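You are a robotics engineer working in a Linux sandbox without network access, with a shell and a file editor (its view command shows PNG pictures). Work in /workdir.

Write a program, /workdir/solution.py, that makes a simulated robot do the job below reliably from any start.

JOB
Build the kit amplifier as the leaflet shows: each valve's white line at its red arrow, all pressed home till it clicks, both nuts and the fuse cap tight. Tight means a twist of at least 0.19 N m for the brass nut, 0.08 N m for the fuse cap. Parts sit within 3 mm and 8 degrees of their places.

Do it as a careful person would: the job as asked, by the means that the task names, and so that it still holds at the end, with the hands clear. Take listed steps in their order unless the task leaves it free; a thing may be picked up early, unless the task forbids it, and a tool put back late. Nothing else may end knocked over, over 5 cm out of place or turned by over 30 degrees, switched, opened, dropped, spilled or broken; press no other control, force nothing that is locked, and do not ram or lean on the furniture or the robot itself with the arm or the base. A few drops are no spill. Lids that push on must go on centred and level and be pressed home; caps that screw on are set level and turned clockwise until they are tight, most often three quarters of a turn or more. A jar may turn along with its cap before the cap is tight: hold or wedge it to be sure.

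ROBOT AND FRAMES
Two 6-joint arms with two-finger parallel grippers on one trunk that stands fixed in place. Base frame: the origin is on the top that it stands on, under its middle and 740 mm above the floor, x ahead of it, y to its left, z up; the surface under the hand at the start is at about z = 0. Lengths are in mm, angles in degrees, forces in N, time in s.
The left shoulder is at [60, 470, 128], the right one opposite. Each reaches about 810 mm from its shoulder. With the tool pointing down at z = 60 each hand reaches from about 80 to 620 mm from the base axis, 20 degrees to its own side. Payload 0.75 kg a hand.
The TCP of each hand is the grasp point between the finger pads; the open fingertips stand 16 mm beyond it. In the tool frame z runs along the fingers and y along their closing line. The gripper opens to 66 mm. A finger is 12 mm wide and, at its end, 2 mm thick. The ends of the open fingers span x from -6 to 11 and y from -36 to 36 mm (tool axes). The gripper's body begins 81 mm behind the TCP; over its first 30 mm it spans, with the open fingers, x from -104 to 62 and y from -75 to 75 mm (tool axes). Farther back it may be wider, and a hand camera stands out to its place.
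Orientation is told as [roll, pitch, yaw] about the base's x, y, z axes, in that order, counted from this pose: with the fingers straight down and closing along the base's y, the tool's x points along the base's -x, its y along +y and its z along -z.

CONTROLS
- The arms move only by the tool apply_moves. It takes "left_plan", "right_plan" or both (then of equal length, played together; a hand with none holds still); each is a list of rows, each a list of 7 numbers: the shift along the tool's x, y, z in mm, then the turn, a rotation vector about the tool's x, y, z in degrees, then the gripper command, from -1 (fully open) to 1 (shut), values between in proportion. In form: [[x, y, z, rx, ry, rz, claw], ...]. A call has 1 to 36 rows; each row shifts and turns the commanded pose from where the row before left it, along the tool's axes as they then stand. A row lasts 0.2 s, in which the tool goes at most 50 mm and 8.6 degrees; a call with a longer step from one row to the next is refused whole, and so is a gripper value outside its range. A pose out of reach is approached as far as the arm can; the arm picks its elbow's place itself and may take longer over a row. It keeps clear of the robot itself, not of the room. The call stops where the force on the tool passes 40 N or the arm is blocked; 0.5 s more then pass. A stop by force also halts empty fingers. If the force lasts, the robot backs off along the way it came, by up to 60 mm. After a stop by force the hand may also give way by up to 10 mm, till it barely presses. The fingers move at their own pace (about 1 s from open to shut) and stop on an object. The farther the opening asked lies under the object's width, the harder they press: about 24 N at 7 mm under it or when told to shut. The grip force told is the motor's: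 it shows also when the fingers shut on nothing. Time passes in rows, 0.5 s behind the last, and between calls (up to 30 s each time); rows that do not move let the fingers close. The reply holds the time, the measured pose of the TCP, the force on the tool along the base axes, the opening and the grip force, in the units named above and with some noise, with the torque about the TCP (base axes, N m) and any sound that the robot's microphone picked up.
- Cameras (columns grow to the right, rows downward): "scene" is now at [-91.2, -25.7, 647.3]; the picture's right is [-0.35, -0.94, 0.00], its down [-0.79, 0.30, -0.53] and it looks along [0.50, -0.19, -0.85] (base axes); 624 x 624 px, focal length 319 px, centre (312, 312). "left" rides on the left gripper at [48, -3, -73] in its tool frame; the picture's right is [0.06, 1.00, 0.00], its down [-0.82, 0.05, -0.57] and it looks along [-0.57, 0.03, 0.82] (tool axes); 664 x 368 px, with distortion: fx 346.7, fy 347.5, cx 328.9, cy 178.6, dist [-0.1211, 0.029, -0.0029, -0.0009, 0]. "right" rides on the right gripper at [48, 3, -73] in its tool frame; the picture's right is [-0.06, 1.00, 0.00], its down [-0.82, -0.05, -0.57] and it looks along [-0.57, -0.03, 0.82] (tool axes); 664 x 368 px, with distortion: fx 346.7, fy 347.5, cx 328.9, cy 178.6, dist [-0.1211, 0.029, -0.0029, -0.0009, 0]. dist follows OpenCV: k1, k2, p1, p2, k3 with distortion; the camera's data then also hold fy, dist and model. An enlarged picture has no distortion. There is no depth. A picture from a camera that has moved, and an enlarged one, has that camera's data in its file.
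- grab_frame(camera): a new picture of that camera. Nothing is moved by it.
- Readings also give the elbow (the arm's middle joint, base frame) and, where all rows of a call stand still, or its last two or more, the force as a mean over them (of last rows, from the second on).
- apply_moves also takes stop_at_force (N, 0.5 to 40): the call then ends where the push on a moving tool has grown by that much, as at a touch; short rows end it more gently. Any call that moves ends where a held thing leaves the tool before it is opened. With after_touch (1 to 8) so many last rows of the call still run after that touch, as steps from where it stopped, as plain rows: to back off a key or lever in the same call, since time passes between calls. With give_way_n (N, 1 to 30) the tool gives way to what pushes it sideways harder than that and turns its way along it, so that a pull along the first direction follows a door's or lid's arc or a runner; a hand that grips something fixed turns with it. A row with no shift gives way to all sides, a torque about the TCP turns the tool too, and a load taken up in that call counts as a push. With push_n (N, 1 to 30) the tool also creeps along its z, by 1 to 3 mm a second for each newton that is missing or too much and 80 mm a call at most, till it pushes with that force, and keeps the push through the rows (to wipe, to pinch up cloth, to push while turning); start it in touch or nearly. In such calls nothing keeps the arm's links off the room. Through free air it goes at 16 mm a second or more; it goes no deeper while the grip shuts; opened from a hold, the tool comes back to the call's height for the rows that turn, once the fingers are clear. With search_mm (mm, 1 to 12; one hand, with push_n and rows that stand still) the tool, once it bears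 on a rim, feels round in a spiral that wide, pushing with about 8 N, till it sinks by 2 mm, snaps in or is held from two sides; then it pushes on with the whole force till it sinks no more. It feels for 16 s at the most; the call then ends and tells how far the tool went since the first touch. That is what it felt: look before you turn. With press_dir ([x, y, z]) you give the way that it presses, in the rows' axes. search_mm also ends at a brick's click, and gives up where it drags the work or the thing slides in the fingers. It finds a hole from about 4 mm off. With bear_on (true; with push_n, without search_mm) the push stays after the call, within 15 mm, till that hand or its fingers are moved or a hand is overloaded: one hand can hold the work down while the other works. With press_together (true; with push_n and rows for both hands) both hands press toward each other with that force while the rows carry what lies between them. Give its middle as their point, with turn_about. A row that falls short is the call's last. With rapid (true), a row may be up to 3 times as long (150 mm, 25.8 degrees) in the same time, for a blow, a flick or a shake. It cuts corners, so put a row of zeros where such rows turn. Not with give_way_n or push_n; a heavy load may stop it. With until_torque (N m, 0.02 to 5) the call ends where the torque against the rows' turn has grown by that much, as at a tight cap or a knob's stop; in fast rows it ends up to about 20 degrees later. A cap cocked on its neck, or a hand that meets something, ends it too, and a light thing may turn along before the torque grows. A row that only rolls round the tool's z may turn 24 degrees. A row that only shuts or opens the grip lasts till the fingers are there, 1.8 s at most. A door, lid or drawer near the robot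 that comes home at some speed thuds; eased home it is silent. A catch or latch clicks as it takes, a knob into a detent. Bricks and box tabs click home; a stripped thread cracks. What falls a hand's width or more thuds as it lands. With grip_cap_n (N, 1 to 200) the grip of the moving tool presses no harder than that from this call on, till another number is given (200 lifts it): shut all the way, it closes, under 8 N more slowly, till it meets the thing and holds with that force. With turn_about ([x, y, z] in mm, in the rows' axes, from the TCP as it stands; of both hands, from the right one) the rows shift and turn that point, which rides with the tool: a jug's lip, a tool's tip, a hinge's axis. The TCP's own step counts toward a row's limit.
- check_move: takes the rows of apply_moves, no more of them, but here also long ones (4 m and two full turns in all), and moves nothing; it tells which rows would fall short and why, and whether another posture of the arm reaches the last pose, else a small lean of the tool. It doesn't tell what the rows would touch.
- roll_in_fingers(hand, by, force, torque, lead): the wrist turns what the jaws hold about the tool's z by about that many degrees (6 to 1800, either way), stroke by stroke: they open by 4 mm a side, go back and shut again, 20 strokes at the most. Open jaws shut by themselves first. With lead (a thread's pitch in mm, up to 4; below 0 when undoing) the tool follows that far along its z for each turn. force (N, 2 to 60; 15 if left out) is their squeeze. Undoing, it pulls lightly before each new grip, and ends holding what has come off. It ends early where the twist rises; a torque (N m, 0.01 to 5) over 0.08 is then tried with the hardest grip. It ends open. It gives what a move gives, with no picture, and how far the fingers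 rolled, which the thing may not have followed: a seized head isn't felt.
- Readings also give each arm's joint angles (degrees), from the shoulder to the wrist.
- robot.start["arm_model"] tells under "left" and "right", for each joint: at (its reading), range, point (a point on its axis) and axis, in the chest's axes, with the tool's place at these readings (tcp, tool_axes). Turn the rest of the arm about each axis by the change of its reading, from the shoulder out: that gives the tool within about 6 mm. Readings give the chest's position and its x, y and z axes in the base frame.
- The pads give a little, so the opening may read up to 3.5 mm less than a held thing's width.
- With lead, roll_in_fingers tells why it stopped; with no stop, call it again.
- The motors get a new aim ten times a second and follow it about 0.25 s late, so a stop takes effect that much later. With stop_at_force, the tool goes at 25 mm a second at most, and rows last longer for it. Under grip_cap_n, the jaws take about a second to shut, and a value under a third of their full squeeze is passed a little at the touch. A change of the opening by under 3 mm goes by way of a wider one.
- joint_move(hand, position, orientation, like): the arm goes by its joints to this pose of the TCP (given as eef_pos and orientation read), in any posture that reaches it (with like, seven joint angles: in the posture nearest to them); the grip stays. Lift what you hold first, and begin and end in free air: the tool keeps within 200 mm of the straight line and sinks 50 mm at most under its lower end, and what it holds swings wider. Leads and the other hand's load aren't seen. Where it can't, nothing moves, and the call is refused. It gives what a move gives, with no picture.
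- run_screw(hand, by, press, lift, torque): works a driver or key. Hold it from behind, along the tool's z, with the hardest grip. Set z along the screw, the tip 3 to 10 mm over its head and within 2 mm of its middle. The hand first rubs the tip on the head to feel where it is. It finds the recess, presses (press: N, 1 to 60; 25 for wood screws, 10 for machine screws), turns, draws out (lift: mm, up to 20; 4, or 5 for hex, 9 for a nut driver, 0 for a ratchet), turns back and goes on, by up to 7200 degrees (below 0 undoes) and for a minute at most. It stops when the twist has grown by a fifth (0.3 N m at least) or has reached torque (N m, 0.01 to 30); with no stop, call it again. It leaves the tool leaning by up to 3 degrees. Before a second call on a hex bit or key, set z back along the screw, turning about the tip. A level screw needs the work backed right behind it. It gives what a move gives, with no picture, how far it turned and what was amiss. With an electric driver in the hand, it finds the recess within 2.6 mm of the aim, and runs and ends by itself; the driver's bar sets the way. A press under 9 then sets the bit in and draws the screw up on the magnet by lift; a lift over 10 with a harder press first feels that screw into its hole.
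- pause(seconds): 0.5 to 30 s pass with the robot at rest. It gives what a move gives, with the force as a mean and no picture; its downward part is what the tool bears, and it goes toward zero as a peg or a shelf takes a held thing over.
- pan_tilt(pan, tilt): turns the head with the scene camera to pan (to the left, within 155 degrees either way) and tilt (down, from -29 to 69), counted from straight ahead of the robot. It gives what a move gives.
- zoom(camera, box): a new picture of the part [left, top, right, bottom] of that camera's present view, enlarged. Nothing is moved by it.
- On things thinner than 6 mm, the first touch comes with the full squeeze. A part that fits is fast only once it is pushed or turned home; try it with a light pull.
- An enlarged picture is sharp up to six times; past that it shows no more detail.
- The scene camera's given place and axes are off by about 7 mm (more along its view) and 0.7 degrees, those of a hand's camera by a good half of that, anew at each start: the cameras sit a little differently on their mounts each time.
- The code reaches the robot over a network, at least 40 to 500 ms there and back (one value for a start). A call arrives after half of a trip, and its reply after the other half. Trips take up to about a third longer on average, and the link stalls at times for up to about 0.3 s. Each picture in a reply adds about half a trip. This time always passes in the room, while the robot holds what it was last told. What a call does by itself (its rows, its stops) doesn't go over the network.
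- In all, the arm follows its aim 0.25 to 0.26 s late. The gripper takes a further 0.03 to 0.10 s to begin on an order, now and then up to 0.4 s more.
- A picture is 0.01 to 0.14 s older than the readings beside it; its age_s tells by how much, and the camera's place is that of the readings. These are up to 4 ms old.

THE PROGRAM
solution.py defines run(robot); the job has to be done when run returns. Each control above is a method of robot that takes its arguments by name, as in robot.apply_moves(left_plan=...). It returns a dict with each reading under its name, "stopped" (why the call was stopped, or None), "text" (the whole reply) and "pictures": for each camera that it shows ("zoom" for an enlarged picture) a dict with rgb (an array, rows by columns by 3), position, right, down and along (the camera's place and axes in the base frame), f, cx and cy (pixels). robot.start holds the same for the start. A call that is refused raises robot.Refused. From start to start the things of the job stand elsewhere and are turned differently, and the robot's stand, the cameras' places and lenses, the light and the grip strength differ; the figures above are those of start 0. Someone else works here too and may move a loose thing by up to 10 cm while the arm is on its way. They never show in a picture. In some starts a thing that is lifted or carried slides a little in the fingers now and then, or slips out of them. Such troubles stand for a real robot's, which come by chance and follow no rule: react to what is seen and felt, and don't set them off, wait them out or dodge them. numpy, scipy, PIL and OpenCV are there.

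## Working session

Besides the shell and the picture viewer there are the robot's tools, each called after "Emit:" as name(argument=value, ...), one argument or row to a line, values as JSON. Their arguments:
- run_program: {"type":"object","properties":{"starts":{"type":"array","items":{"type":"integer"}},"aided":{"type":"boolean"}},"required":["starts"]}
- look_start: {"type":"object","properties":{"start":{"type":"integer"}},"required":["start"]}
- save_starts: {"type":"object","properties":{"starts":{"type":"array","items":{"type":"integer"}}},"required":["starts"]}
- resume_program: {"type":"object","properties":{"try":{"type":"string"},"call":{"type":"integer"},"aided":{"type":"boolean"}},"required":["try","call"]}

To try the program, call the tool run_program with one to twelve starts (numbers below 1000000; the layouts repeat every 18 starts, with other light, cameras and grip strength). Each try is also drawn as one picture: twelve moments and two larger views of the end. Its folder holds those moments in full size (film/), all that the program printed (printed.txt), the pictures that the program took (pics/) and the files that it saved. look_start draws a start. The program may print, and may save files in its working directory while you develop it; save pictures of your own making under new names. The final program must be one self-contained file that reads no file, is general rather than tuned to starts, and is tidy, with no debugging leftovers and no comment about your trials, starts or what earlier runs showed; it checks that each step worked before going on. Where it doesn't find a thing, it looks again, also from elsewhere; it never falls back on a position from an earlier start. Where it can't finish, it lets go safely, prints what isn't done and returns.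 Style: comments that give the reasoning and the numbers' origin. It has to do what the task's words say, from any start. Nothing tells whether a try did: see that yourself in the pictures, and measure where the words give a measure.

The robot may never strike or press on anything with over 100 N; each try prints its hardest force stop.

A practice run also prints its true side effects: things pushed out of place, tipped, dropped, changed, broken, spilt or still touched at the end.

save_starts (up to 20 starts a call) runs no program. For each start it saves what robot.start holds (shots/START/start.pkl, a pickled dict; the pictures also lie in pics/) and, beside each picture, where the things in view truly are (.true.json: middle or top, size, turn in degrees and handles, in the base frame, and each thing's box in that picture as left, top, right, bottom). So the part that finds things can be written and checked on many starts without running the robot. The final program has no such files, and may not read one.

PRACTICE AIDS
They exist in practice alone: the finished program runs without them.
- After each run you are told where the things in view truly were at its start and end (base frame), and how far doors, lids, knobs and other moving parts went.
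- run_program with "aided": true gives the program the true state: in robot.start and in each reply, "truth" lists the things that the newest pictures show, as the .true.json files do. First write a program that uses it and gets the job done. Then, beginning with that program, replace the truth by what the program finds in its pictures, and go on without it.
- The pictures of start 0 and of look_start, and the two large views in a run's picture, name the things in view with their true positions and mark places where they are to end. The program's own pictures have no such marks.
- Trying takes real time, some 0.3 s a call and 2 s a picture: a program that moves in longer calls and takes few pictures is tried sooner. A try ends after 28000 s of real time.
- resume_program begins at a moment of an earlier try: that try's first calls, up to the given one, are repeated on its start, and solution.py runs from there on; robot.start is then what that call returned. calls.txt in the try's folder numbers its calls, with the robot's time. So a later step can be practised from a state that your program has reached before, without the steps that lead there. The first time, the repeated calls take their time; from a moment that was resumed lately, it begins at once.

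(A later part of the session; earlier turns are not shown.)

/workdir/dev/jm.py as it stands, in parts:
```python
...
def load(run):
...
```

```bash
cd /workdir; cat src/80_job.py; cat dev/only.py
```

```text
# ---------------------------------------------------------------------------------------------
# The job
# ---------------------------------------------------------------------------------------------

def steps():
    """The leaflet's steps in their order: a kind of part and its places."""
    listed = [(TRANSFORMER, STUDS, 50, [108]), (NUT, STUDS, 99.8, [108]),
              (CAPACITOR, CAPACITOR_SOCKETS, 50.5, [58.7]), (RECTIFIER, [RECTIFIER_SOCKET], 50.5, [60.7]),
              (SMALL_VALVE, SMALL_SOCKETS, 50.5, [57.7]), (SHIELD, SMALL_SOCKETS, 50, [108, 57.7]),
              (POWER_VALVE, POWER_SOCKETS, 50.5, [60.7]), (FUSE, [FUSE_HOLDER], 54, [68]),
              (FUSE_CAP, [FUSE_HOLDER], 63, [86, 68]), (JEWEL, [LAMP], 51.5, [59.7]), (KNOB, SHAFTS, 53, [64.3])]
    return [Step(kind, [Place(kind, at, foot, rims) for at in places]) for kind, places, foot, rims in listed]


class Step:
    """The places still to be filled with a kind of part, and the mounted parts that are still to
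    be screwed down or pressed home."""

    def __init__(self, kind, places):
        self.kind, self.places, self.slack = kind, places, []

    @property
    def done(self):
        return not self.places and not self.slack


class Job:
    def __init__(self, robot):
        self.bench, self.steps = Bench(robot), steps()
        # A sum that fails, as a fit with nothing to go on does, is met like any other trouble.
        self.mishaps = Trouble, robot.Refused, ArithmeticError, LookupError, TypeError, ValueError

    def build(self):
        self.bench.calibrate()
        self.bench.survey()
        for step in self.steps:
            self.bench.whim, troubles, upset = 0.0, 0, False
            while not step.done:
                try:
                    if upset:
                        self.recover(step)
                    upset = False
                    self.advance(step)
                except self.mishaps as trouble:
                    print(f"{step.kind.name}: {trouble}")
                    self.bench.whim, troubles, upset = troubles, troubles + 1, True
                    if troubles > 11:
                        return

    def withdraw(self):
        """Leaves both hands empty and out of the way, and tells what isn't done."""
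        left = [step for step in self.steps if not step.done]
        for arm in self.bench.arms:
            for _ in range(3):
                try:
                    if left:
                        self.empty(arm, left[0])
                    self.bench.park(arm)
                    break
                except self.mishaps as trouble:
                    print(f"{arm.name} hand: {trouble}")
        for step in left:
            print(f"Not done: {step.kind.name}")

    def advance(self, step):
        """Makes a mounted part fast, or else mounts the next."""
        bench, kind = self.bench, step.kind
        if step.slack:
            self.make_fast(step.slack[0], step)
        else:
            if not any(part.kind is kind for part in bench.loose):
                bench.search(kind)
            parts = [part for part in bench.loose if part.kind is kind]
            part, place, way = Planner(bench, kind).choose(parts, step.places)
            self.deliver(part, place, way)
            step.places.remove(place)
            # A shield can rock its valve loose unheard, since only a call's last sound is told.
            covered = [other for other in bench.mounted if other.kind is SMALL_VALVE
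                       and kind is SHIELD and length((other.seat - part.seat)[:2, 3]) < 1]
            if kind in THREADS or kind in LATCHED and not part.clicked:
                step.slack += covered + [part]
            step.slack += covered
        for arm in bench.arms if not step.slack else ():
            # What has popped isn't told, so all that stood near is pressed, the shields first.
            near = [part for part in bench.parts() if part in bench.mounted and part.kind in LATCHED
                    and any(length((part.centre - at)[:2]) < 70 for at in arm.pops)]
            step.slack += sorted(near, key=lambda part: part.kind is not SHIELD)
            arm.pops = []

    def make_fast(self, part, step):
        """Screws a mounted part down or presses it home, with the hand that does so best."""
        bench = self.bench
        bench.parts()
        planner = Planner(bench, part.kind)
        plan = planner.stroke if part.kind in THREADS else planner.prod
        (cost, *how), arm = min(((plan(arm, part), arm) for arm in bench.arms), key=lambda way: way[0][0])
        if cost > 100:
            raise Trouble(f"no hand can get at the {part.kind.name}")
        if part.kind in THREADS:
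            height, seated = 0.0, Handler(bench, arm).tighten(part, *how)
        else:
            height = Handler(bench, arm).press_home(part, *how)
            # A shield's click can be lost behind its valve's, and what was home doesn't click again.
            seated = part.clicked or abs(height) < 3.2 and (part.kind is SHIELD or part.kind is not step.kind)
        if not seated and part.kind is not step.kind:
            raise Trouble(f"the {part.kind.name} has come out")
        step.slack.pop(0)
        if not seated:
            # It is gone, stands on a rim, or its key is turned: it has to be put in anew.
            bench.mounted.remove(part)
            bench.loose += [Part(part.kind, lifted(part.pose, height))] if height > -3.2 else []
            bench.lost[part.kind] = part.centre
            step.places.append(part.place)
            raise Trouble(f"the {part.kind.name} is not seated")

    def deliver(self, part, place, way):
        """Takes a part to its place, by way of the table where it needs another hand or grasp."""
        def lying():
            return not part.upright and all(arm.load is not part for arm in bench.arms)

        bench, kind = self.bench, part.kind
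        for moves in range(16):
            if np.isinf(way[0]) and lying() and moves < 4:
                Handler(bench, bench.nearer_arm(part.centre)).roll_clear(part)
                way = Planner(bench, kind).best(part, place, bench.arms)
                continue
            if np.isinf(way[0]) or moves > 9 and not way[1].load:
                break
            _, arm, grasp, opening, stand = way
            handler = Handler(bench, arm)
            if not arm.load:
                if handler.pick(part, grasp, opening) and kind in BASES:
                    handler.find_line()
            elif stand is not None:
                handler.set_down(stand)
            elif handler.mount(place):
                return
            direct = not arm.load or part.marked or kind not in KEYED
            way = Planner(bench, kind).best(part, place, [arm] if arm.load else bench.arms, direct)
        if lying():
            # What was taken for a fallen part may be something else.
            bench.loose.remove(part)
            bench.lookalikes.append(part)
        raise Trouble("no way is found to take it to its place")

    def recover(self, step):
        """Empties the hands and maps the table anew."""
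        bench = self.bench
        for arm in bench.arms:
            self.empty(arm, step)
        bench.survey()
        for place in step.places * (step.kind in THREADS):
            # A lost part may have stayed behind on its thread. The bare thread scores under 0.4.
            part = sighting([bench.mosaic], step.kind, bench.chassis @ place.seat,
                            (1, 1, 1, 0.01, 0.01, 0.01), bench.solids())
            if part.score > 0.5 and not any(map(part.overlaps, bench.loose)):
                part.place, part.seat = place, place.seat
                bench.mounted.append(part)
                step.places.remove(place)
                step.slack.append(part)

    def empty(self, arm, step):
        """Puts down what a hand still holds, and draws the open hand back."""
        bench, handler, part = self.bench, Handler(self.bench, arm), arm.load
        if part and handler.holds(handler.held):
            arm.rise(20)
            planner = Planner(bench, part.kind)
            way = planner.best(part, step.places[0], [arm], direct=False)
            if np.isfinite(way[0]):
                return handler.set_down(way[4])
            # With no good way, it is at least taken to a bare spot and lowered till it bears.
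            for spot, _ in planner.likely_spots(part.kind.height, arm.pose[:3, 3])[:1]:
                lowest = put(handler.held, part.kind.points)[:, 2].min()
                with contextlib.suppress(Trouble):
                    bench.travel(arm, shift(*(spot - handler.held)[:2, 3], 20 - lowest) @ arm.pose)
        if part:
            # A push goes 80 mm at most, and parts are carried up to 200 mm high.
            for _ in range(3 * (arm.width > 2)):
                arm.press(4, 25)
            bench.loose.remove(part)
            bench.lost[part.kind], arm.load = handler.held[:3, 3], None
        if arm.claw == 1:
            arm.jaws(arm.width + 14)
            arm.line(backed(arm.pose, 35), 9)


def run(robot):
    job = Job(robot)
    try:
        job.build()
    except job.mishaps as trouble:
        print(f"Stopping: {trouble}")
    job.withdraw()
ONLY={1037:[4],1055:[4],1073:[4],1047:[4],1048:[3],1049:[4],1052:[2],1059:[4]}
FLIP=[False]; DONE=[]
_roll=Planner.roll
def roll(pl,arm,part):
    c,T,w=_roll(pl,arm,part)
    if FLIP[0] and w[0]*FLIP[0]<0: T,w=shift(*w/1.3)@T,-w
    log('   ROLL cost %.1f'%c,put(T,16*EZ),'lean %.0f'%angle(T[:3,2],-EZ),w,vs_truth(part.kind,part.pose)); return c,T,w
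Planner.roll=roll
hook(Arm,'line',after=lambda a,r,x,*p,**k:log('     tip',put(a.pose,16*EZ),a.reply[a.name+'_wrist_force']) if 'roll_clear' in [f.f_code.co_name for f in frames()][:4] else None)
hook(Handler,'roll_clear',after=lambda h,r,x,p:log('   rolled to',p.centre))
_deliver=Job.deliver
def deliver(job,part,place,way):
    b=job.bench
    if not part.upright and not DONE:
        DONE.append(1)
        if START%18==11:
            FLIP[0]=1 if START==1073 else -1
            for _ in range(3 if START==1073 else 2): Handler(b,b.nearer_arm(part.centre)).roll_clear(part)
            FLIP[0]=False; b.loose.remove(part); raise Trouble('SET UP')
        way=(np.inf,)
    return _deliver(job,part,place,way)
Job.deliver=deliver
```

```bash
cd /workdir; cat src/70_plan.py
```

```text
# ---------------------------------------------------------------------------------------------
# Choosing hands, grasps and ways. Costs are rough measures of risk: 1 is worth avoiding.
# ---------------------------------------------------------------------------------------------

# Where the pads meet a part: the height on its axis, and how far beyond the TCP that lies. The
# second grip is for where the first has no room. The rectifier rolls on its bulge, so it is
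# taken by its straight top.
GRIPS = {TRANSFORMER: [(21, 6), (23, 11)], NUT: [(9, 11), (10, 12.5)],
         CAPACITOR: [(41, 5), (38, 11)], RECTIFIER: [(88, 11), (63, 11)],
         SMALL_VALVE: [(38, 6), (36, 11)], SHIELD: [(38, 6), (36, 11)],
         POWER_VALVE: [(57, 5), (57, 11)], FUSE: [(24, 12), (19, 20.7)],
         FUSE_CAP: [(22, 10), (24, 12)], JEWEL: [(7.5, 12), (8, 13.5)], KNOB: [(11, 10), (12, 12)]}
KEYED = (*BASES, KNOB)
# Setting a part down on the way and taking it up again; laying it out in the open before that.
DETOUR, LAYING_OUT = 3.0, 17.0


def girth(kind, grasp):
    """The part's width between the pads, whose ends lie about 10 mm beyond the TCP."""
    height = grasp[..., 2, 3] + 10 * grasp[..., 2, 2]
    return 2 * np.interp(height[..., None] + (-5, 0, 5), *kind.profile.T[::-1]).max(-1)


def shallow(kind, tilt):
    """How far beyond the TCP a lying part's axis is if the fingertips' lower corner, 7 mm from
    their middle, keeps 1.2 mm over the table; 13.5 mm at least."""
    tilt = np.radians(abs(tilt))
    return max(16.5 + (1.2 + 7 * abs(np.cos(tilt)) - kind.radius) / np.sin(tilt), 13.5)


def standoff(kind, grasp):
    """How far back along the tool the fingertips are well clear of a part (35 mm at least)."""
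    depths = (grasp[..., :3, 2] @ kind.points.T).min(-1) - (grasp[..., :3, 2] * grasp[..., :3, 3]).sum(-1)
    return np.maximum(26.5 - depths, 35)


def backed(tools, distances):
    tools = np.array(tools)
    tools[..., :3, 3] -= np.asarray(distances)[..., None] * tools[..., :3, 2]
    return tools


def lift_off(arm, tool):
    """Where a hand goes with a part just gripped: up, and outward if it is beside the arm's base."""
    outward = (tool[:3, 3] - arm.shoulder) * (1, 1, 0)
    return shift(*12 * unit(outward) * (length(outward) < 165)) @ lifted(tool, 25)


def cheapest(costs):
    return np.unravel_index(costs.argmin(), costs.shape)


class Place:
    """Where a part belongs: its pose on the chassis, and the heights above that pose at which
    its foot meets a rim on the way down."""

    def __init__(self, kind, at, foot, rims):
        self.kind, self.seat, self.rims = kind, shift(*at, foot), [rim - foot for rim in rims]


class Planner:
    """Weighs the ways to bring parts of one kind to their places.

    A table holds a cost for each grasp: a row for each grip and tilt, a column for each azimuth
    about the part's axis. A grasp is the tool's pose in the part's frame.
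    """

    def __init__(self, bench, kind):
        self.bench, self.kind, self.tables, self.free_spots = bench, kind, {}, None
        rows = [(*grip, tilt, 0, (0.4 + 1.6 * (kind is RECTIFIER)) * k) for k, grip in enumerate(GRIPS[kind])
                for tilt in (0, 12, -12, 25, -25, 45, -45, 60, -60)]
        self.usual = len(rows)
        # A fallen part, or one close by an arm's base, may leave room only for the very
        # fingertips, at one of its ends or with the edge of the pads. One that stands on its head
        # is taken at a slant, to be laid flat.
        rows += [(share * kind.height, shallow(kind, tilt), sign * tilt, 0, 1 + 4 * abs(share - 0.55))
                 for share in (0.25, 0.42, 0.6, 0.85) for sign in (1, -1)
                 for tilt in (45, 60, 75, 90, 135)[:4 + (kind in FLAT_TOPPED)]]
        rows += [(height, 12, tilt, aside, 2.5) for height in (GRIPS[kind][1][0], 0.45 * kind.height)
                 for tilt in (12, -12, 25, -25) for aside in (-3.5, 3.5)]
        self.all_grasps = SPINS @ np.array([shift(z=height) @ turn(1, tilt) @ TOOL_DOWN @ shift(aside, 0, -depth)
                                            for height, depth, tilt, aside, _ in rows])[:, None]
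        self.grasps, self.awkward = self.all_grasps[:self.usual], np.array(rows)[:, 4:]
        # Held level, a part swings about pads that are far from its middle.
        self.overhang = abs(np.array(rows)[:, :1] - kind.height / 2) / 20

    def table(self, arm, pose, grasps, rise, but=None, fine=False):
        """The cost of each grasp of a part at a pose, and the opening to come and go with.

        The part must be able to rise by so much. Fine work wants a steady, upright hand.
        """
        key = arm.name, pose.tobytes(), grasps.tobytes()
        if key not in self.tables:
            tools, strain = pose @ grasps, self.bench.strain
            leaning = np.degrees(np.arccos(np.clip(-tools[..., 2, 2], -1, 1)))
            costs = (strain(arm, tools) * (1 if fine else 0.5) + (leaning / (15 if fine else 40)) ** 2
                     + 0.3 * strain(arm, lifted(tools, rise))
                     + 0.1 * strain(arm, backed(tools, standoff(self.kind, grasps))))
            costs[leaning > 75] = np.inf
            openings, girths = np.zeros(costs.shape), girth(self.kind, grasps).round()
            for width in np.unique(girths[np.isfinite(costs)]):
                these = np.isfinite(costs) & (girths == width)
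                extra, openings[these] = self.room(tools[these], width, but, not fine)
                costs[these] += extra
            costs += self.bench.whim * self.bench.chance.random(costs.shape)
            gaps = arm.base_gaps(tools, girths + 9)
            openings = np.where(gaps < 20, np.minimum(openings, girths + 9), openings)
            self.spare_base(arm, tools, standoff(self.kind, grasps), gaps, openings, costs)
            self.tables[key] = costs, openings
        return self.tables[key]

    @staticmethod
    def spare_base(arm, tools, standoffs, gaps, openings, costs):
        """Adds to the costs what the robot's guard round the arm's base forbids. Grasps that come
        near that are put to check_move, till the four best are known."""
        def permitted(k):
            # check_move goes by the opening that the fingers have now.
            if not arm.load and abs(arm.width - openings[k]) > 1:
                arm.jaws(openings[k])
            before = backed(tools[k], standoffs[k])
            return arm.permits(lifted(before, 60), lifted(before, 30), before, tools[k], lift_off(arm, tools[k]))

        costs += np.where(gaps < -9, np.inf, (np.maximum(15 - gaps, 0) / 8) ** 2)
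        for barred in arm.barred:
            costs += 8 * ((length(tools[..., :3, 3] - barred[:3, 3]) < 15)
                          & (length(tools[..., :3, 0] - barred[:3, 0]) < 0.45))
        known = 0
        for k in np.argsort(costs, None)[:np.isfinite(costs).sum() * (gaps.min() < 13)]:
            k = np.unravel_index(k, costs.shape)
            if gaps[k] > 13 or known < 4 and permitted(k):
                known += 1
            else:
                costs[k] = np.inf

    def room(self, tools, width, but, on_table):
        """What the things round a hand cost, and how wide its fingers can open."""
        solids = self.bench.obstacles(but)
        gaps = clearances(solids, tools, BODY_POINTS)
        costs, openings = np.full(len(tools), np.inf), np.zeros(len(tools))
        for margin, needed, cost in ((9, 4, 0), (5, 3, 1), (3, 1.5, 3), (2, -1, 10)):
            left = np.flatnonzero(np.isinf(costs) & (gaps > 3))
            if len(left):
                opening = min(width + 2 * margin, OPENING)
                # Below the fingertips 1 mm is enough: hence the lift.
                fits = left[clearances(solids, lifted(tools[left], needed - 1),
                                       finger_points(opening)) > needed]
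                costs[fits], openings[fits] = cost, opening
        if on_table:
            tips = np.array([(x, side * (width / 2 + out), 13, 1)
                             for x in (-5, 5) for side in (-1, 1) for out in (6, 13)])
            tips = (tips @ tools.transpose(0, 2, 1))[..., :3]
            costs += 8 * (self.bench.cluttered(tips) * (tips[..., 2] < 18)).mean(1)
        return costs + (np.maximum(15 - gaps, 0) / 8) ** 2, openings

    def at_place(self, arm, place, grasps, but):
        """The table for mounting a part."""
        pose = self.bench.chassis @ place.seat
        costs, openings = self.table(arm, pose, grasps, place.rims[0] + 10, but, fine=True)
        # The hand's camera looks along the tool's -x, and should have the chassis before it.
        inward = unit(self.bench.chassis[:2, 3] - pose[:2, 3])
        return costs + 0.3 * (1 + (pose @ grasps)[..., :2, 0] @ inward), openings

    def stroke(self, arm, part):
        """For screwing a part down: (cost, first grasp, degrees free to turn clockwise, opening)."""
        costs, openings = self.table(arm, part.pose, self.grasps, 10, part, fine=True)
        free = (costs < costs.min(1)[:, None] + 3.5) & (self.bench.strain(arm, part.pose @ self.grasps) < 8)
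        steps = np.cumprod([np.roll(free, k, 1) for k in range(29)], 0).sum(0) - 1
        costs = costs.min(1)[:, None] + self.awkward[:self.usual] + 25 / np.maximum(steps, 0.1)
        row, column = cheapest(costs)
        passed = (column - np.arange(max(steps[row, column], 0) + 1)) % len(AZIMUTHS)
        return costs[row, column], self.grasps[row, column], 10 * steps[row, column], openings[row, passed].min()

    def prod(self, arm, part):
        """For pressing on a part's top with the fingertips: (cost, tool pose in its frame)."""
        grasps = SPINS @ np.array([shift(z=self.kind.height) @ turn(1, tilt) @ TOOL_DOWN @ shift(z=-16)
                                   for tilt in (0, 12, -12, 25, -25)])[:, None]
        tools = part.pose @ grasps
        costs = (self.table(arm, part.pose, grasps, 18, part, fine=True)[0]
                 + length(tools - arm.pose)[..., :3].sum(-1) / 300 + 0.2 * (1 - tools[..., :3, 0] @ arm.pose[:3, 0]))
        return costs.min(), grasps[cheapest(costs)]

    def roll(self, arm, part):
        """For rolling a lying part toward its freer side: (cost, tool pose with the shut fingertips
        30 degrees behind its crest, their stroke)."""
        def gap(way):
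            return min(solid.gap(put(part.pose, self.kind.points) + way).min() for solid in solids)

        solids, radius = self.bench.obstacles(part), np.interp(self.kind.height / 2, *self.kind.profile.T[::-1])
        across = radius / 2 * unit(np.cross(part.pose[:3, 2], EZ))
        across = max((across, -across), key=gap)
        tilts = np.array([turn(1, tilt) for tilt in (0, 15, 30)])
        tools = (shift(*part.centre - across + 0.87 * radius * EZ) @ SPINS[::3, None, None] @ tilts[:, None]
                 @ SPINS[::3] @ TOOL_DOWN @ shift(z=-16)).reshape(-1, 4, 4)
        # With their width along the part, the fingertips keep it straight.
        costs = (self.bench.strain(arm, tools) + self.room(tools, 0, part, False)[0]
                 + 10 * (1 + tools[:, 2, 2]) + 3 * abs(tools[:, :3, 0] @ unit(across)))
        # A part rolls half as far as its crest is drawn: this ends with the fingertips just past that.
        return costs.min(), tools[costs.argmin()], 2.6 * across

    def spots(self, radius):
        """Bare places of a radius on the table, and what each costs."""
        bench = self.bench
        spots = table_spots(bench.mosaic, (0, 560, -560, 480), 30)
        gaps = np.min([solid.gap(spots + 5 * EZ) for solid in bench.obstacles()], 0) - radius
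        keep = (gaps > 14) & bench.in_sight(bench.mosaic, spots + 25 * EZ)
        keep &= np.all([length((spots - arm.shoulder)[:, :2]) > 210 for arm in bench.arms], 0)
        spots, gaps = spots[keep], gaps[keep]
        around = spots[:, None] + np.vstack([arc(0, 0, 3, r, 12)[:, :3]
                                             for r in (5, radius, radius + 12)])
        return spots, (20 * bench.cluttered(around).mean(1) + (np.maximum(40 - gaps, 0) / 20) ** 2
                       + bench.whim * bench.chance.random(len(spots)))

    def likely_spots(self, radius, target, *uses):
        """The few spots most worth weighing in full, judged by reach alone; a use is an arm and
        its grasps."""
        if self.free_spots is None or self.free_spots[0] != radius:
            self.free_spots = radius, *self.spots(radius)
        _, spots, own = self.free_spots
        places = np.array([shift(*spot) for spot in spots]).reshape(-1, 1, 1, 4, 4)
        costs, chosen = own + length(spots - target) / 500, []
        for arm, grasps in uses:
            tools = places @ grasps[:, ::3]
            costs = costs + (0.6 * self.bench.strain(arm, lifted(tools, 20))
                             + 3 * (1 + tools[..., 2, 2])).min((1, 2))
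        for k in np.argsort(costs)[:np.isfinite(costs).sum()]:
            if len(chosen) < 3 and all(length(spots[k] - spots[j]) > 50 for j in chosen):
                chosen.append(k)
        return [(shift(*spots[k]), own[k]) for k in chosen]

    def laid_out(self, arm):
        """Yields (cost, pose) for laying the held part flat where a better grasp is free."""
        kind, grasp = self.kind, inverse(arm.hold)
        flat = turn(1, 90) @ shift(*-kind.middle) @ min(SPINS, key=lambda spin: (spin @ grasp)[0, 3])
        # A part that is thinner than the fingertips is let go just above the table.
        tips = put(flat @ grasp, finger_points(2 * kind.radius))[:, 2].min()
        flat = SPINS[::3] @ lifted(flat, max(kind.radius, 1.3 - tips))
        for spot, cost in self.likely_spots(kind.height / 2 + 8, arm.pose[:3, 3], (arm, self.grasps[:5])):
            for pose in spot @ flat:
                down = self.table(arm, pose, grasp[None, None], 15, arm.load)[0].min()
                # Only a grasp that leans well toward the part's top can stand it up.
                up = self.table(arm, pose, self.grasps[14:], 25, arm.load)[0].min()
                yield cost + down + min(up, 30), pose

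    def ways(self, part, place, arm, direct):
        """Yields (cost, grasp, opening to take it with, pose to set it down in or None) for an arm.

        If the arm already holds the part, its grasp is given. A part that is round, or whose
        line is yet unknown, can be mounted at any azimuth; else only at the one it was taken at.
        """
        def mounting(costs):
            if self.kind not in KEYED:
                return np.broadcast_to(costs.min(1)[:, None], costs.shape)
            if part.marked:
                return costs
            luck = np.minimum(costs, costs.min() + DETOUR + 1).mean(1)
            return np.broadcast_to(luck[:, None], costs.shape)

        if arm.load is part:
            grasps = (SPINS @ inverse(arm.hold))[None]
            taking, openings = np.where(AZIMUTHS == 0, 0, np.inf)[None], np.zeros((1, 36))
        else:
            at_ease = part.upright and length((part.centre - arm.shoulder)[:2]) > 150
            grasps = self.grasps if at_ease else self.all_grasps
            taking, openings = self.table(arm, part.pose, grasps, 25, part)
            taking = taking + (self.awkward + self.overhang * (not part.upright))[:len(grasps)]
        if np.isinf(taking).all():
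            return
        usable = taking.min(1) < taking.min() + 12
        grasps, taking, openings = grasps[usable], taking[usable], openings[usable]
        if direct:
            costs = taking + mounting(self.at_place(arm, place, grasps, arm.load)[0])
            best = cheapest(costs)
            yield costs[best], grasps[best], openings[best], None
            if costs[best] < taking.min() + DETOUR + 1:
                return
        target = put(self.bench.chassis, place.seat[:3, 3])
        for taker in self.bench.arms:
            later = self.at_place(taker, place, self.grasps, arm.load)[0] + self.awkward[:self.usual]
            if np.isinf(later).all():
                continue
            # By the time it is taken up again its line is known.
            if not (self.kind in KEYED and part.marked):
                later = np.broadcast_to(later.min(1)[:, None], later.shape)
            for spot, cost in self.likely_spots(self.kind.radius, target, (arm, grasps), (taker, self.grasps[:5])):
                down = self.table(arm, spot, grasps, 15, arm.load)[0]
                up = self.table(taker, spot, self.grasps, 25, arm.load)[0]
                for k, spin in enumerate(SPINS):
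                    first = taking + np.roll(down, -k, 1)
                    second = min((np.roll(up, -k, 1) + later).min(), 40)
                    best = cheapest(first)
                    yield DETOUR + cost + first[best] + second, grasps[best], openings[best], spot @ spin

    def best(self, part, place, arms, direct=True):
        """The cheapest way: (cost, arm, grasp, opening, pose to set the part down in or None)."""
        ways = [(way[0], arm, *way[1:]) for arm in arms for way in self.ways(part, place, arm, direct)]
        least = min([way[0] for way in ways], default=np.inf)
        for arm in arms if least > LAYING_OUT and not part.upright else ():
            if arm.load is part:
                ways += [(LAYING_OUT + cost, arm, None, None, pose) for cost, pose in self.laid_out(arm)]
            elif part.laid_out < 2:
                costs, openings = self.table(arm, part.pose, self.all_grasps, 25, part)
                best = cheapest(costs + self.awkward)
                ways.append((LAYING_OUT + costs[best], arm, self.all_grasps[best], openings[best], None))
        return min(ways, key=lambda way: way[0], default=(np.inf,))

    def choose(self, parts, places):
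        """The part and place to do next, with an eye to the pair that is left, and the way."""
        def vacant(place, part):
            needed = put(self.bench.chassis @ place.seat, self.kind.points)
            return all(other.solid.gap(needed).min() > 3 for other in parts if other is not part)

        ways = {(part, place): self.best(part, place, self.bench.arms) if vacant(place, part) else (np.inf,)
                for part in parts for place in places}

        def in_all(pair):
            rest = [way[0] for other, way in ways.items() if not set(other) & set(pair)]
            return ways[pair][0] + 0.9 * min(min(rest, default=0), 30)

        pair = min(ways, key=in_all)
        return *pair, ways[pair]
```

```bash
cd /workdir; cat src/75_handling.py | sed -n '1,330p'
```

```text
# ---------------------------------------------------------------------------------------------
# Taking, showing, plugging in and screwing down
# ---------------------------------------------------------------------------------------------

# The samples of an enlarged picture share the shape's own errors, so a spread has to be ten
# times tighter to keep its weight against them.
ENLARGED = 0.1
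LATCHED = CAPACITOR, RECTIFIER, SMALL_VALVE, SHIELD, POWER_VALVE, JEWEL, KNOB
# Where a hole is tried for, along the tool's x and y. It takes a part from about 1.4 mm off, and
# a part's foot is least well known along x, the way it can swing between the pads.
ASIDES = (0, 0), (1.6, 0), (-1.6, 0), (0, 1.5), (0, -1.5), (3.6, 0), (-3.6, 0)
# The degrees that a part turns till it bears, its thread's pitch, and the twist to aim for in N m.
# Tight means 0.19 and 0.08, but the reading scatters by 0.03, and up to 0.15 on a part still loose.
THREADS = {NUT: (2160, 1.0, 0.25), FUSE_CAP: (720, 1.5, 0.17)}


class Handler:
    """What one arm does with parts."""

    def __init__(self, bench, arm):
        self.bench, self.arm = bench, arm

    @property
    def held(self):
        return self.arm.pose @ self.arm.hold

    def tool_for(self, pose):
        return pose @ inverse(self.arm.hold)

    def approach(self, tool, before):
        """Travels to just before a tool pose. If the hand doesn't get there, later plans avoid it."""
        self.arm.barred.append(tool)
        self.bench.travel(self.arm, before)
        self.arm.barred.pop()

    def close_look(self, part, pose, spread, reach, camera=None):
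        """An enlarged picture of a part that should be within reach mm of a pose, and its fit."""
        view = self.bench.look(camera or self.arm.name, put(pose, part.kind.points), reach + 4)
        return view, recognised(view, part.kind, pose, spread, self.bench.solids(part), reach)

    @staticmethod
    def follow_pointer(view, seen):
        """Turns a knob's pose to its pointer; returns whether that showed."""
        degrees = pointer_turn(view, seen.pose) if seen.kind is KNOB else None
        if degrees is not None:
            seen.pose = seen.pose @ turn(2, degrees)
        return degrees is not None

    # Taking

    def locate(self, part):
        """Looks at a loose part from close by; returns whether it lies much as was thought."""
        bench, kind = self.bench, part.kind
        spread = ENLARGED * np.array((6, 6, 0.5, 0.2, 0.2, 0.1) if part.upright else (4, 4, 4, 4, 4, 0.1))
        view, seen = self.close_look(part, part.pose, spread, 12)
        if lean(part.pose) > 40:
            seen.pose = rested(kind, seen.pose, view.eye, bench.supports())
        if not part.upright and seen.score < 0.52:
            # From afar a fallen part may have been taken for lying otherwise.
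            whole, zone = bench.glance(self.arm), np.repeat(part.centre[:2], 2) + (-50, 50, -50, 50)
            score = sighting([whole], kind, seen.pose, FALLEN, bench.solids(part)).score
            for other in find_parts([whole], {kind: 1}, zone, bench.supports(), bench.racks,
                                    bench.parts(part), bench.level(part.centre)):
                seen = other if other.score > score + 0.05 or seen.score < 0.36 else seen
        if part.upright and seen.score < 0.55 and kind in FLAT_TOPPED:
            other = recognised(view, kind, on_head(kind, part.pose), spread, bench.solids(part), 12)
            seen = other if other.score > max(seen.score + 0.1, 0.55) else seen
        if seen.score < (0.5 if part.doubtful else 0.36):
            self.seek_nearby(part, glimpsed=seen.score > 0.2)
            raise Trouble(f"the {kind.name} is not where it was seen")
        part.marked |= self.follow_pointer(view, seen)
        change = untwist(inverse(part.pose) @ seen.pose)
        part.pose = seen.pose
        return length(change[:3]) < 7 and length(change[3:]) < 10

    def seek_nearby(self, part, glimpsed):
        """Looks round for a part that may have been moved. What has shown a little like it at the
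        old place gets one more look, from another side, and is then known as something else."""
        bench, kind = self.bench, part.kind
        again = bench.was_missed(part)
        bench.missed += [(kind, part.centre), (kind, part.first_seen)]
        bench.loose.remove(part)
        if again:
            bench.lookalikes.append(part)
        zone = np.repeat(part.centre[:2], 2) + (-120, 120, -120, 120)
        found = not part.doubtful and bench.adopt([bench.glance(self.arm)], {kind: 1}, zone)
        if not found and not again:
            (bench.loose if glimpsed else bench.lookalikes).append(part)

    def roll_clear(self, part):
        """Rolls a lying part away from what leaves no room for a finger beside it."""
        bench, arm = self.bench, self.arm
        if bench.look_from_above(part.centre) is None or not self.locate(part):
            return
        cost, tool, way = Planner(bench, part.kind).roll(arm, part)
        if cost < 100:
            arm.jaws(0)
            bench.travel(arm, lifted(tool, 20))
            arm.dip(tool, 16 * EZ, 8, 2.5)
            arm.line(shift(*way) @ lifted(tool, -2.5), 2, touching=True)
            arm.undip(25)
            part.pose = shift(*way / 2) @ part.pose

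    def pick(self, part, grasp, opening):
        """Takes a part up. Returns False, hands empty, if its grasp has to be chosen anew."""
        bench, arm, kind = self.bench, self.arm, part.kind
        bench.take_turn(arm)
        arm.set_opening(opening)
        self.approach(part.pose @ grasp, backed(part.pose @ grasp, standoff(kind, grasp)))
        if not self.locate(part):
            return False
        tool = part.pose @ grasp
        if not arm.permits(tool, lift_off(arm, tool)):
            arm.barred.append(tool)
            return False
        arm.line(backed(tool, standoff(kind, grasp) - 7), 8)
        arm.settle(backed(tool, standoff(kind, grasp) - 7), 1.3)
        arm.line(tool, 6)
        arm.settle(tool, 1.0)
        if kind is FUSE and not part.upright:
            # The fingertips have to reach under its middle, 3 mm over the table: they touch that.
            arm.nudge_down(2)
        arm.jaws(0)
        # The pads centre the part between them; along and across them it stays where it was.
        miss = untwist(inverse(tool) @ arm.pose)
        arm.load, arm.hold = part, shift(-miss[0], 0, -miss[2]) @ inverse(grasp)
        self.feel_hold()
        pops = list(arm.pops)
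        arm.line(lift_off(arm, arm.pose), 6)
        # A part that is taken out of a socket pops, as it should.
        arm.pops = pops
        self.feel_hold()
        part.strained = not part.upright
        if part.strained:
            self.check_hold()
        return True

    def holds(self, pose):
        """Whether the opening fits the part at a pose. The pads give by up to 3.5 mm; a part that
        is caught askew reads wider."""
        arm = self.arm
        return -5 < arm.width - girth(arm.load.kind, inverse(pose) @ arm.pose) < 6 and arm.width > 2

    def feel_hold(self):
        if not self.holds(self.held):
            raise Trouble(f"the fingers do not hold the {self.arm.load.kind.name}")

    def hold_spread(self, loose):
        """The covariance of a held part's pose. Between the soft pads it can slide along x and z
        and tip about x and y."""
        about = inverse(self.arm.hold) @ shift(z=8)
        _, slopes = derivative(lambda x: untwist(about @ twist(x) @ inverse(about)), np.zeros(6))
        spread = ENLARGED * (np.array([2, 0.8, 1.5, 3, 4, 0.3]) + np.repeat([loose, 0], 3))
        return slopes @ np.diag(spread ** 2) @ slopes.T

    def check_hold(self):
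        """Sees how the part lies in the fingers. It may have slid down, or have been pushed up.
        Held level, pressed on or caught by its edge, it may also have swung far about the pads.
        Things behind it can look alike, most of all through glass, so the farther off a fit lies,
        the better it has to be. The fingers hide the fuse."""
        arm, part, spread = self.arm, self.arm.load, self.hold_spread(0)
        if part.kind is FUSE or arm.width < 2:
            return self.feel_hold()
        view, shifted = self.close_look(part, self.held, spread, 7)
        solids, pads = self.bench.solids(part), arm.pose @ shift(z=10)
        unmoved = sighting([view], part.kind, self.held, spread, solids)
        slides = range(-15 if part.strained else -3, 19, 3)
        seen, _ = max([(unmoved, 0), (shifted, 0.03 * length(shifted.centre - unmoved.centre)),
                       *regripped(view, part.kind, self.held, pads, slides, spread, solids)],
                      key=lambda fit: (self.holds(fit[0].pose), fit[0].score - fit[1]))
        # A large, opaque part scores 0.57 and more where it truly is.
        if seen.score < (0.55 if part.kind in (TRANSFORMER, CAPACITOR, SHIELD) else 0.45 * part.strained):
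            view, hold = self.bench.look(arm.name), inverse(pads) @ self.held
            swung = max((recognised(view, part.kind, pads @ turn(1, swing) @ shift(z=slide) @ hold, spread, solids, 5)
                         for swing in range(-78, 79, 12) for slide in (0, 10, 20)[:1 if part.kind in BASES else 3]),
                        key=lambda part: part.score)
            seen = swung if swung.score > max(seen.score + 0.08, 0.45) and self.holds(swung.pose) else seen
        if seen.score > 0.35 and self.holds(seen.pose):
            part.marked |= self.follow_pointer(view, seen)
            arm.hold = inverse(arm.pose) @ seen.pose
        self.feel_hold()

    def find_line(self):
        """Turns a valve before the scene camera till two views agree on its white line.

        A gleam on the base looks like the line, but doesn't turn with the valve. One that is held
        at a steep slant can't be turned round, and is looked at after its next grasp.
        """
        bench, arm, part = self.bench, self.arm, self.arm.load
        if angle(arm.hold[:3, 2], -EZ) > 50:
            return
        poses = shift(260, np.sign(arm.shoulder[1]) * 230, 190) @ SPINS
        facings = np.array([heading(put(inverse(pose), bench.overview.eye)) for pose in poses])
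        costs = bench.strain(arm, self.tool_for(poses))
        costs += abs(joints(arm.shoulder, self.tool_for(poses))[:, 5] - arm.q[5]) / 100
        contrasts, guess, part.marked = np.zeros((0, 360)), 270 if part.marked else None, False
        trusted = False
        while np.isfinite(costs).any() and angle(arm.hold[:3, 2], -EZ) < 65:
            if guess is None:
                unseen = np.isnan(contrasts).all(0)
                wanted = -(unseen & (abs(wrap(DEGREES - facings[:, None])) < 45)).sum(1) / 10
            else:
                wanted = (wrap(facings - guess) / 15) ** 2
            k = np.nanargmin(costs + wanted)
            costs[abs(wrap(facings - facings[k])) < 25] = np.inf
            bench.travel(arm, self.tool_for(poses[k]))
            if not trusted or not self.holds(self.held):
                self.check_hold()
            view, seen = self.close_look(part, self.held, self.hold_spread(2), 8, "scene")
            trusted = seen.score > 0.33 and length((seen.pose - self.held)[:3, 3]) < 5
            if seen.score > 0.25:
                contrasts = np.vstack([contrasts, line_contrast(view, part.kind, seen.pose)])
                guess, confirmed = agreed_line(contrasts)
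                if confirmed:
                    arm.hold, part.marked = arm.hold @ turn(2, guess + 90), True
                    return

    # Putting down

    def lower(self, pose, height, step):
        self.arm.line(self.tool_for(lifted(pose, height)), step, touching=True)

    def dip(self, pose, below, within=0.5):
        """Lets the held part's foot down through a pose, from 4 mm above; returns its height."""
        return self.arm.dip(self.tool_for(pose), self.arm.hold[:3, 3], 4, below, within)

    def let_go(self, opening):
        """Opens before anything else moves: the latches give way to a light pull."""
        arm = self.arm
        distance = standoff(arm.load.kind, inverse(arm.hold))
        arm.jaws(opening)
        arm.load = None
        arm.line(backed(arm.pose, distance), 9)

    def set_down(self, pose):
        bench, arm, part = self.bench, self.arm, self.arm.load
        self.approach(self.tool_for(pose), self.tool_for(lifted(pose, 15)))
        self.check_hold()
        opening = Planner(bench, part.kind).table(arm, pose, inverse(arm.hold)[None, None], 15, part)[1]
        # The arm is soft: aiming 3 mm too low rests the part with a few newtons.
        self.dip(pose, 3, 2)
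        self.feel_hold()
        part.pose = shift(*(self.held - pose)[:2, 3]) @ pose
        part.laid_out += not part.upright
        self.let_go(max(opening[0, 0], arm.width + 8))

    # Mounting

    def sight_chassis(self):
        """The chassis as this hand sees it from where it is. The fingers and the parts hide much
        of it, so a poorer fit will do as long as it agrees with what is known."""
        bench, arm = self.bench, self.arm
        view = bench.look(arm.name)
        hiding = [arm.load.kind.solid(self.held)] if arm.load else []
        for wide in (False, True):
            fit = bench.fit_chassis(view, wide, learn=False, hiding=hiding)
            off = length(untwist(inverse(bench.chassis) @ fit.pose)[:3])
            if fit.sound and off < 12 or fit.support > 0.28 and fit.hits > 14 and off < 3:
                return fit.pose
            if fit.count < 50:
                return bench.chassis
        raise Trouble("the chassis is not where it was seen")

    def wring(self, seat):
        """Works a tight plug home with small turns to and fro, which take over its friction. A
        leaning hand gives way sideways under the push and cants the plug, so each round aims
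        against what the last one showed of that."""
        arm, lead, first = self.arm, np.zeros(2), len(self.arm.sounds)
        for _ in range(7):
            before = (self.held - seat)[:3, 3]
            if before[2] < -3 or "snap" in arm.sounds[first:] or not arm.synced:
                return
            lead = np.clip(lead - 0.7 * before[:2] * (length(before[:2]) > 2), -6, 6)
            goal = shift(*lead, before[2] - 1.5 * arm.give) @ seat
            arm.follow([arm.reach(self.tool_for(goal @ turn(2, degrees)))
                        for degrees in (6, 12, 6, 0, -6, -12, -6, 0)], touching=True)
            after = (self.held - seat)[:3, 3]
            if before[2] - after[2] < 0.7 and (length(after[:2]) < 2.5 or after[2] > 7):
                return

    def insert(self, seat, place, may_search):
        """Lowers the held part over each rim and presses it home; returns whether it got there.

        A part that catches on a rim is tried all round the aim, with a light touch each time. The
        robot's own search comes last, as it can make a tall part swing in the fingers.
        """
        def height():
            return (self.held - seat)[2, 3]

        def heard(sound):
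            return sound in arm.sounds[first:]

        def feel_in():
            reply = arm.press(8, 2, search_mm=5)
            return "two sides" in (reply["stopped"] or "") and length((self.held - seat)[:2, 3]) < 4

        def past(rim):
            return height() < rim - beyond or heard("snap")

        def caught():
            """A thread holds against a light pull from its very start."""
            arm.sync()
            before, pull = height(), arm.give + 3
            arm.undip(pull)
            return height() - before < pull / 2

        def coax(level):
            """Pushes on lightly, for as long as the part follows, till its foot is below a level."""
            for _ in range(6):
                before = height()
                if before < level or heard("snap") or not arm.synced:
                    return
                arm.nudge_down(min(before - level, 2.5) + 2)
                if before - height() < 0.7:
                    return

        arm, kind, first = self.arm, place.kind, len(self.arm.sounds)
        # Heights are known to 2.5 mm, but that of the fuse, which the fingers hide, only to 4 mm. Once
        # it has been pushed askew, it may also go down beside its holder, 4 mm deeper than in it.
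        beyond, lowest = 5 if kind is FUSE else 2.5, -2.5 if kind is FUSE and arm.load.strained else -5
        arm.load.strained = True
        for rim in place.rims:
            for aside in ASIDES if arm.synced else ():
                aim = shift(*aside[0] * arm.pose[:2, 0] + aside[1] * arm.pose[:2, 1]) @ seat
                self.dip(lifted(aim, rim), min(4.5, arm.give))
                if kind is CAPACITOR and not heard("snap"):
                    self.wring(aim)
                else:
```

```bash
cd /workdir; ls runs/038_start1049/pics | sed -n '1,200p' | grep png | tr '\n' ' '; cat tmp/sheet.py; grep -n "def line_azimuth\|def white_line\|contrast" -n src/*.py | head; grep -E "line (True|False)|SET DOWN|PICK|hold " runs/038_start1049/log.txt | grep -E "PICK|line" -A1 | grep -E "hold" | awk '{print $1, $(NF-6), $(NF-5)}' | tr '\n' ';'
```

```text
000_left.png 000_right.png 000_scene.png 007_scene.png 008_zoom.png 010_left.png 013_left.png 016_left.png 018_left.png 021_left.png 025_right.png 027_right.png 030_right.png 032_right.png 035_right.png 037_scene.png 038_zoom.png 039_zoom.png 040_zoom.png 041_zoom.png 042_zoom.png 043_zoom.png 044_zoom.png 045_zoom.png 046_zoom.png 049_right.png 050_zoom.png 065_zoom.png 074_zoom.png 078_zoom.png 085_zoom.png 094_zoom.png 095_zoom.png 097_zoom.png 098_zoom.png 1000_zoom.png 1002_zoom.png 1003_zoom.png 1005_zoom.png 1006_zoom.png 1009_zoom.png 1010_zoom.png 1012_zoom.png 1014_zoom.png 1015_zoom.png 1017_zoom.png 1019_zoom.png 101_zoom.png 1020_zoom.png 1022_zoom.png 1023_zoom.png 1025_zoom.png 102_zoom.png 1033_zoom.png 1042_zoom.png 1043_zoom.png 1045_zoom.png 1046_zoom.png 1048_zoom.png 1049_zoom.png 1051_zoom.png 1052_zoom.png 1055_zoom.png 1056_zoom.png 1059_zoom.png 1060_zoom.png 1062_zoom.png 1063_zoom.png 1065_zoom.png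 1067_zoom.png 1069_zoom.png 106_zoom.png 1070_zoom.png 1073_zoom.png 107_zoom.png 1084_zoom.png 1092_zoom.png 1093_zoom.png 1095_zoom.png 1096_zoom.png 1098_zoom.png 1099_zoom.png 109_zoom.png 1101_zoom.png 1102_zoom.png 1104_zoom.png 1107_zoom.png 1108_zoom.png 110_zoom.png 1110_zoom.png 1112_zoom.png 1113_zoom.png 1115_zoom.png 1116_zoom.png 1118_zoom.png 1119_zoom.png 1121_zoom.png 112_zoom.png 1130_zoom.png 1138_zoom.png import sys,glob,cv2,numpy as np,os
d='/workdir/runs/'+sys.argv[1]; W=int(os.environ.get('W',440)); H=int(W*368/664); C=int(os.environ.get('COLS',3)); cells=[]
for n in sys.argv[2:]:
    p=glob.glob(d+'/pics/%03d_*.png'%int(n))[0]; im=cv2.imread(p); s=min(W/im.shape[1],H/im.shape[0])
    im=cv2.resize(im,None,fx=s,fy=s,interpolation=cv2.INTER_AREA); c=np.zeros((H,W,3),np.uint8); c[:min(H,im.shape[0]),:min(W,im.shape[1])]=im[:H,:W]
    cv2.putText(c,os.path.basename(p)[:-4],(2,14),0,.5,(0,255,255),1); cells.append(c)
while len(cells)%C: cells.append(np.zeros((H,W,3),np.uint8))
cv2.imwrite('/workdir/tmp/v.png',np.vstack([np.hstack(cells[i:i+C]) for i in range(0,len(cells),C)]))
src/20_edges.py:23:        # The square root evens out contrast between sunlit and shaded places; the blur takes
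src/38_finding.py:376:def line_contrast(view, kind, pose):
src/38_finding.py:405:def agreed_line(contrasts):
src/38_finding.py:407:    and whether two of them do. The line's contrast is 40 and more, the grain's under 10."""
src/38_finding.py:408:    nearby = np.fmax.reduce([np.roll(contrasts, k, 1) for k in range(-4, 5)]) + 0 * contrasts
src/38_finding.py:413:    seeing = contrasts[np.isfinite(contrasts[:, best])]
src/75_handling.py:198:        contrasts, guess, part.marked = np.zeros((0, 360)), 270 if part.marked else None, False
src/75_handling.py:202:                unseen = np.isnan(contrasts).all(0)
src/75_handling.py:214:                contrasts = np.vstack([contrasts, line_contrast(view, part.kind, seen.pose)])
src/75_handling.py:215:                guess, confirmed = agreed_line(contrasts)
103.0 yaw 66;133.3 yaw 42;195.7 yaw 43;270.3 yaw 42;345.8 yaw 43;427.2 yaw 42;498.1 yaw 43;580.6 yaw 43;656.3 yaw 43;733.7 yaw 43;829.7 yaw 42;896.7 yaw 43;980.1 yaw 42;1053.8 yaw 41;1134.8 yaw 40;1226.4 yaw 41;1289.5 yaw 41;1359.9 yaw 41;1427.2 yaw 41;1492.5 yaw 40;1578.2 yaw 40;1649.7 yaw 40;1740.7 yaw 40;1804.9 yaw 40;1837.2 yaw 1;1866.6 yaw -127;1935.3 yaw -82;2008.2 yaw -83;2076.3 yaw -84;2096.7 yaw 1;
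```

```bash
cd /workdir; sed -n '370,420p' src/38_finding.py; ls runs/038_start1049/pics | grep png | sort -n | awk -F_ '$1>=94 && $1<=125' | tr '\n' ' '; python3 - <<'E'
import glob,json,os
r=[]
for p in sorted(glob.glob('/workdir/runs/038_start1049/pics/*_zoom.json'),key=lambda p:int(os.path.basename(p).split('_')[0])):
    n=int(os.path.basename(p).split('_')[0])
    if 94<=n<=125:
        j=json.load(open(p)); 
        pos=j.get('position')
        if pos and pos[2]>600: r.append(n)
print(r)
os.system('W=330 COLS=4 python3 tmp/sheet.py 038_start1049 '+' '.join(map(str,r)))
E
```

```text
    around = near + np.arange(-span, span + 1)
    values = np.nan_to_num(values[around % 360])
    weights = np.maximum(values - 0.4 * values.max(), 0) + 1e-9
    return weights @ around / weights.sum()


def line_contrast(view, kind, pose):
    """How clearly a white line of 2.2 mm shows at each degree round a valve; NaN where unseen."""
    radius, low, high = BASES[kind]
    rings = np.array([moved(pose, arc(0, 0, z, radius, 360, -0.5, 359.5))[:, :3]
                      for z in np.linspace(low, high, 5)])
    facing = heading(put(inverse(pose), view.eye))
    seen = (abs(wrap(DEGREES - facing)) < 58) & view.shows(view.project(rings)).all(0)
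    return np.where(seen, ridges(view, rings, np.degrees(2.2 / radius))[0], np.nan)


def pointer_turn(view, pose):
    """How far a knob's black pointer lies from the +y of its pose; None if it doesn't show.

    Where it lies on the knob tells that only roughly, as 0.4 mm there are 3 degrees. The way that
    the bar itself runs tells it to a degree.
    """
    rings = np.array([moved(pose, arc(0, 0, KNOB.height, r, 360, -0.5, 359.5))[:, :3]
                      for r in np.linspace(6, 10, 5)])
    darkness = -ridges(view, rings, 18)[1]
    if darkness.max() < 25:
        return None
    rough = wrap(peak(darkness, darkness.argmax(), 15) - 90)
    x, y = np.meshgrid(np.linspace(-2.5, 2.5, 51), np.linspace(3.5, 10, 14))
    strip = put(pose @ turn(2, rough), np.stack([x, y, 0 * x + KNOB.height], -1))
    tone = view.sample(view.project(strip)).min(-1)
    ink = np.clip((np.median(tone) - tone) / (np.median(tone) - tone.min() + 1), 0.3, 0.7) - 0.2999
    return rough - np.degrees(np.polyfit(y[:, 0], (ink * x).sum(1) / ink.sum(1), 1)[0])


def agreed_line(contrasts):
    """The degree at which all views that have it in sight show a line (None if there is none),
    and whether two of them do. The line's contrast is 40 and more, the grain's under 10."""
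    nearby = np.fmax.reduce([np.roll(contrasts, k, 1) for k in range(-4, 5)]) + 0 * contrasts
    least = np.nan_to_num(np.fmin.reduce(nearby))
    best = least.argmax()
    if least[best] < 14:
        return None, False
    seeing = contrasts[np.isfinite(contrasts[:, best])]
    return np.mean([peak(view, best, 14) for view in seeing]), len(seeing) > 1
094_zoom.png 095_zoom.png 097_zoom.png 098_zoom.png 101_zoom.png 102_zoom.png 106_zoom.png 107_zoom.png 109_zoom.png 110_zoom.png 112_zoom.png 115_zoom.png 117_zoom.png 118_zoom.png 120_zoom.png 122_zoom.png 125_zoom.png [95, 98, 102, 107, 110, 112, 115, 118, 120, 122]
```

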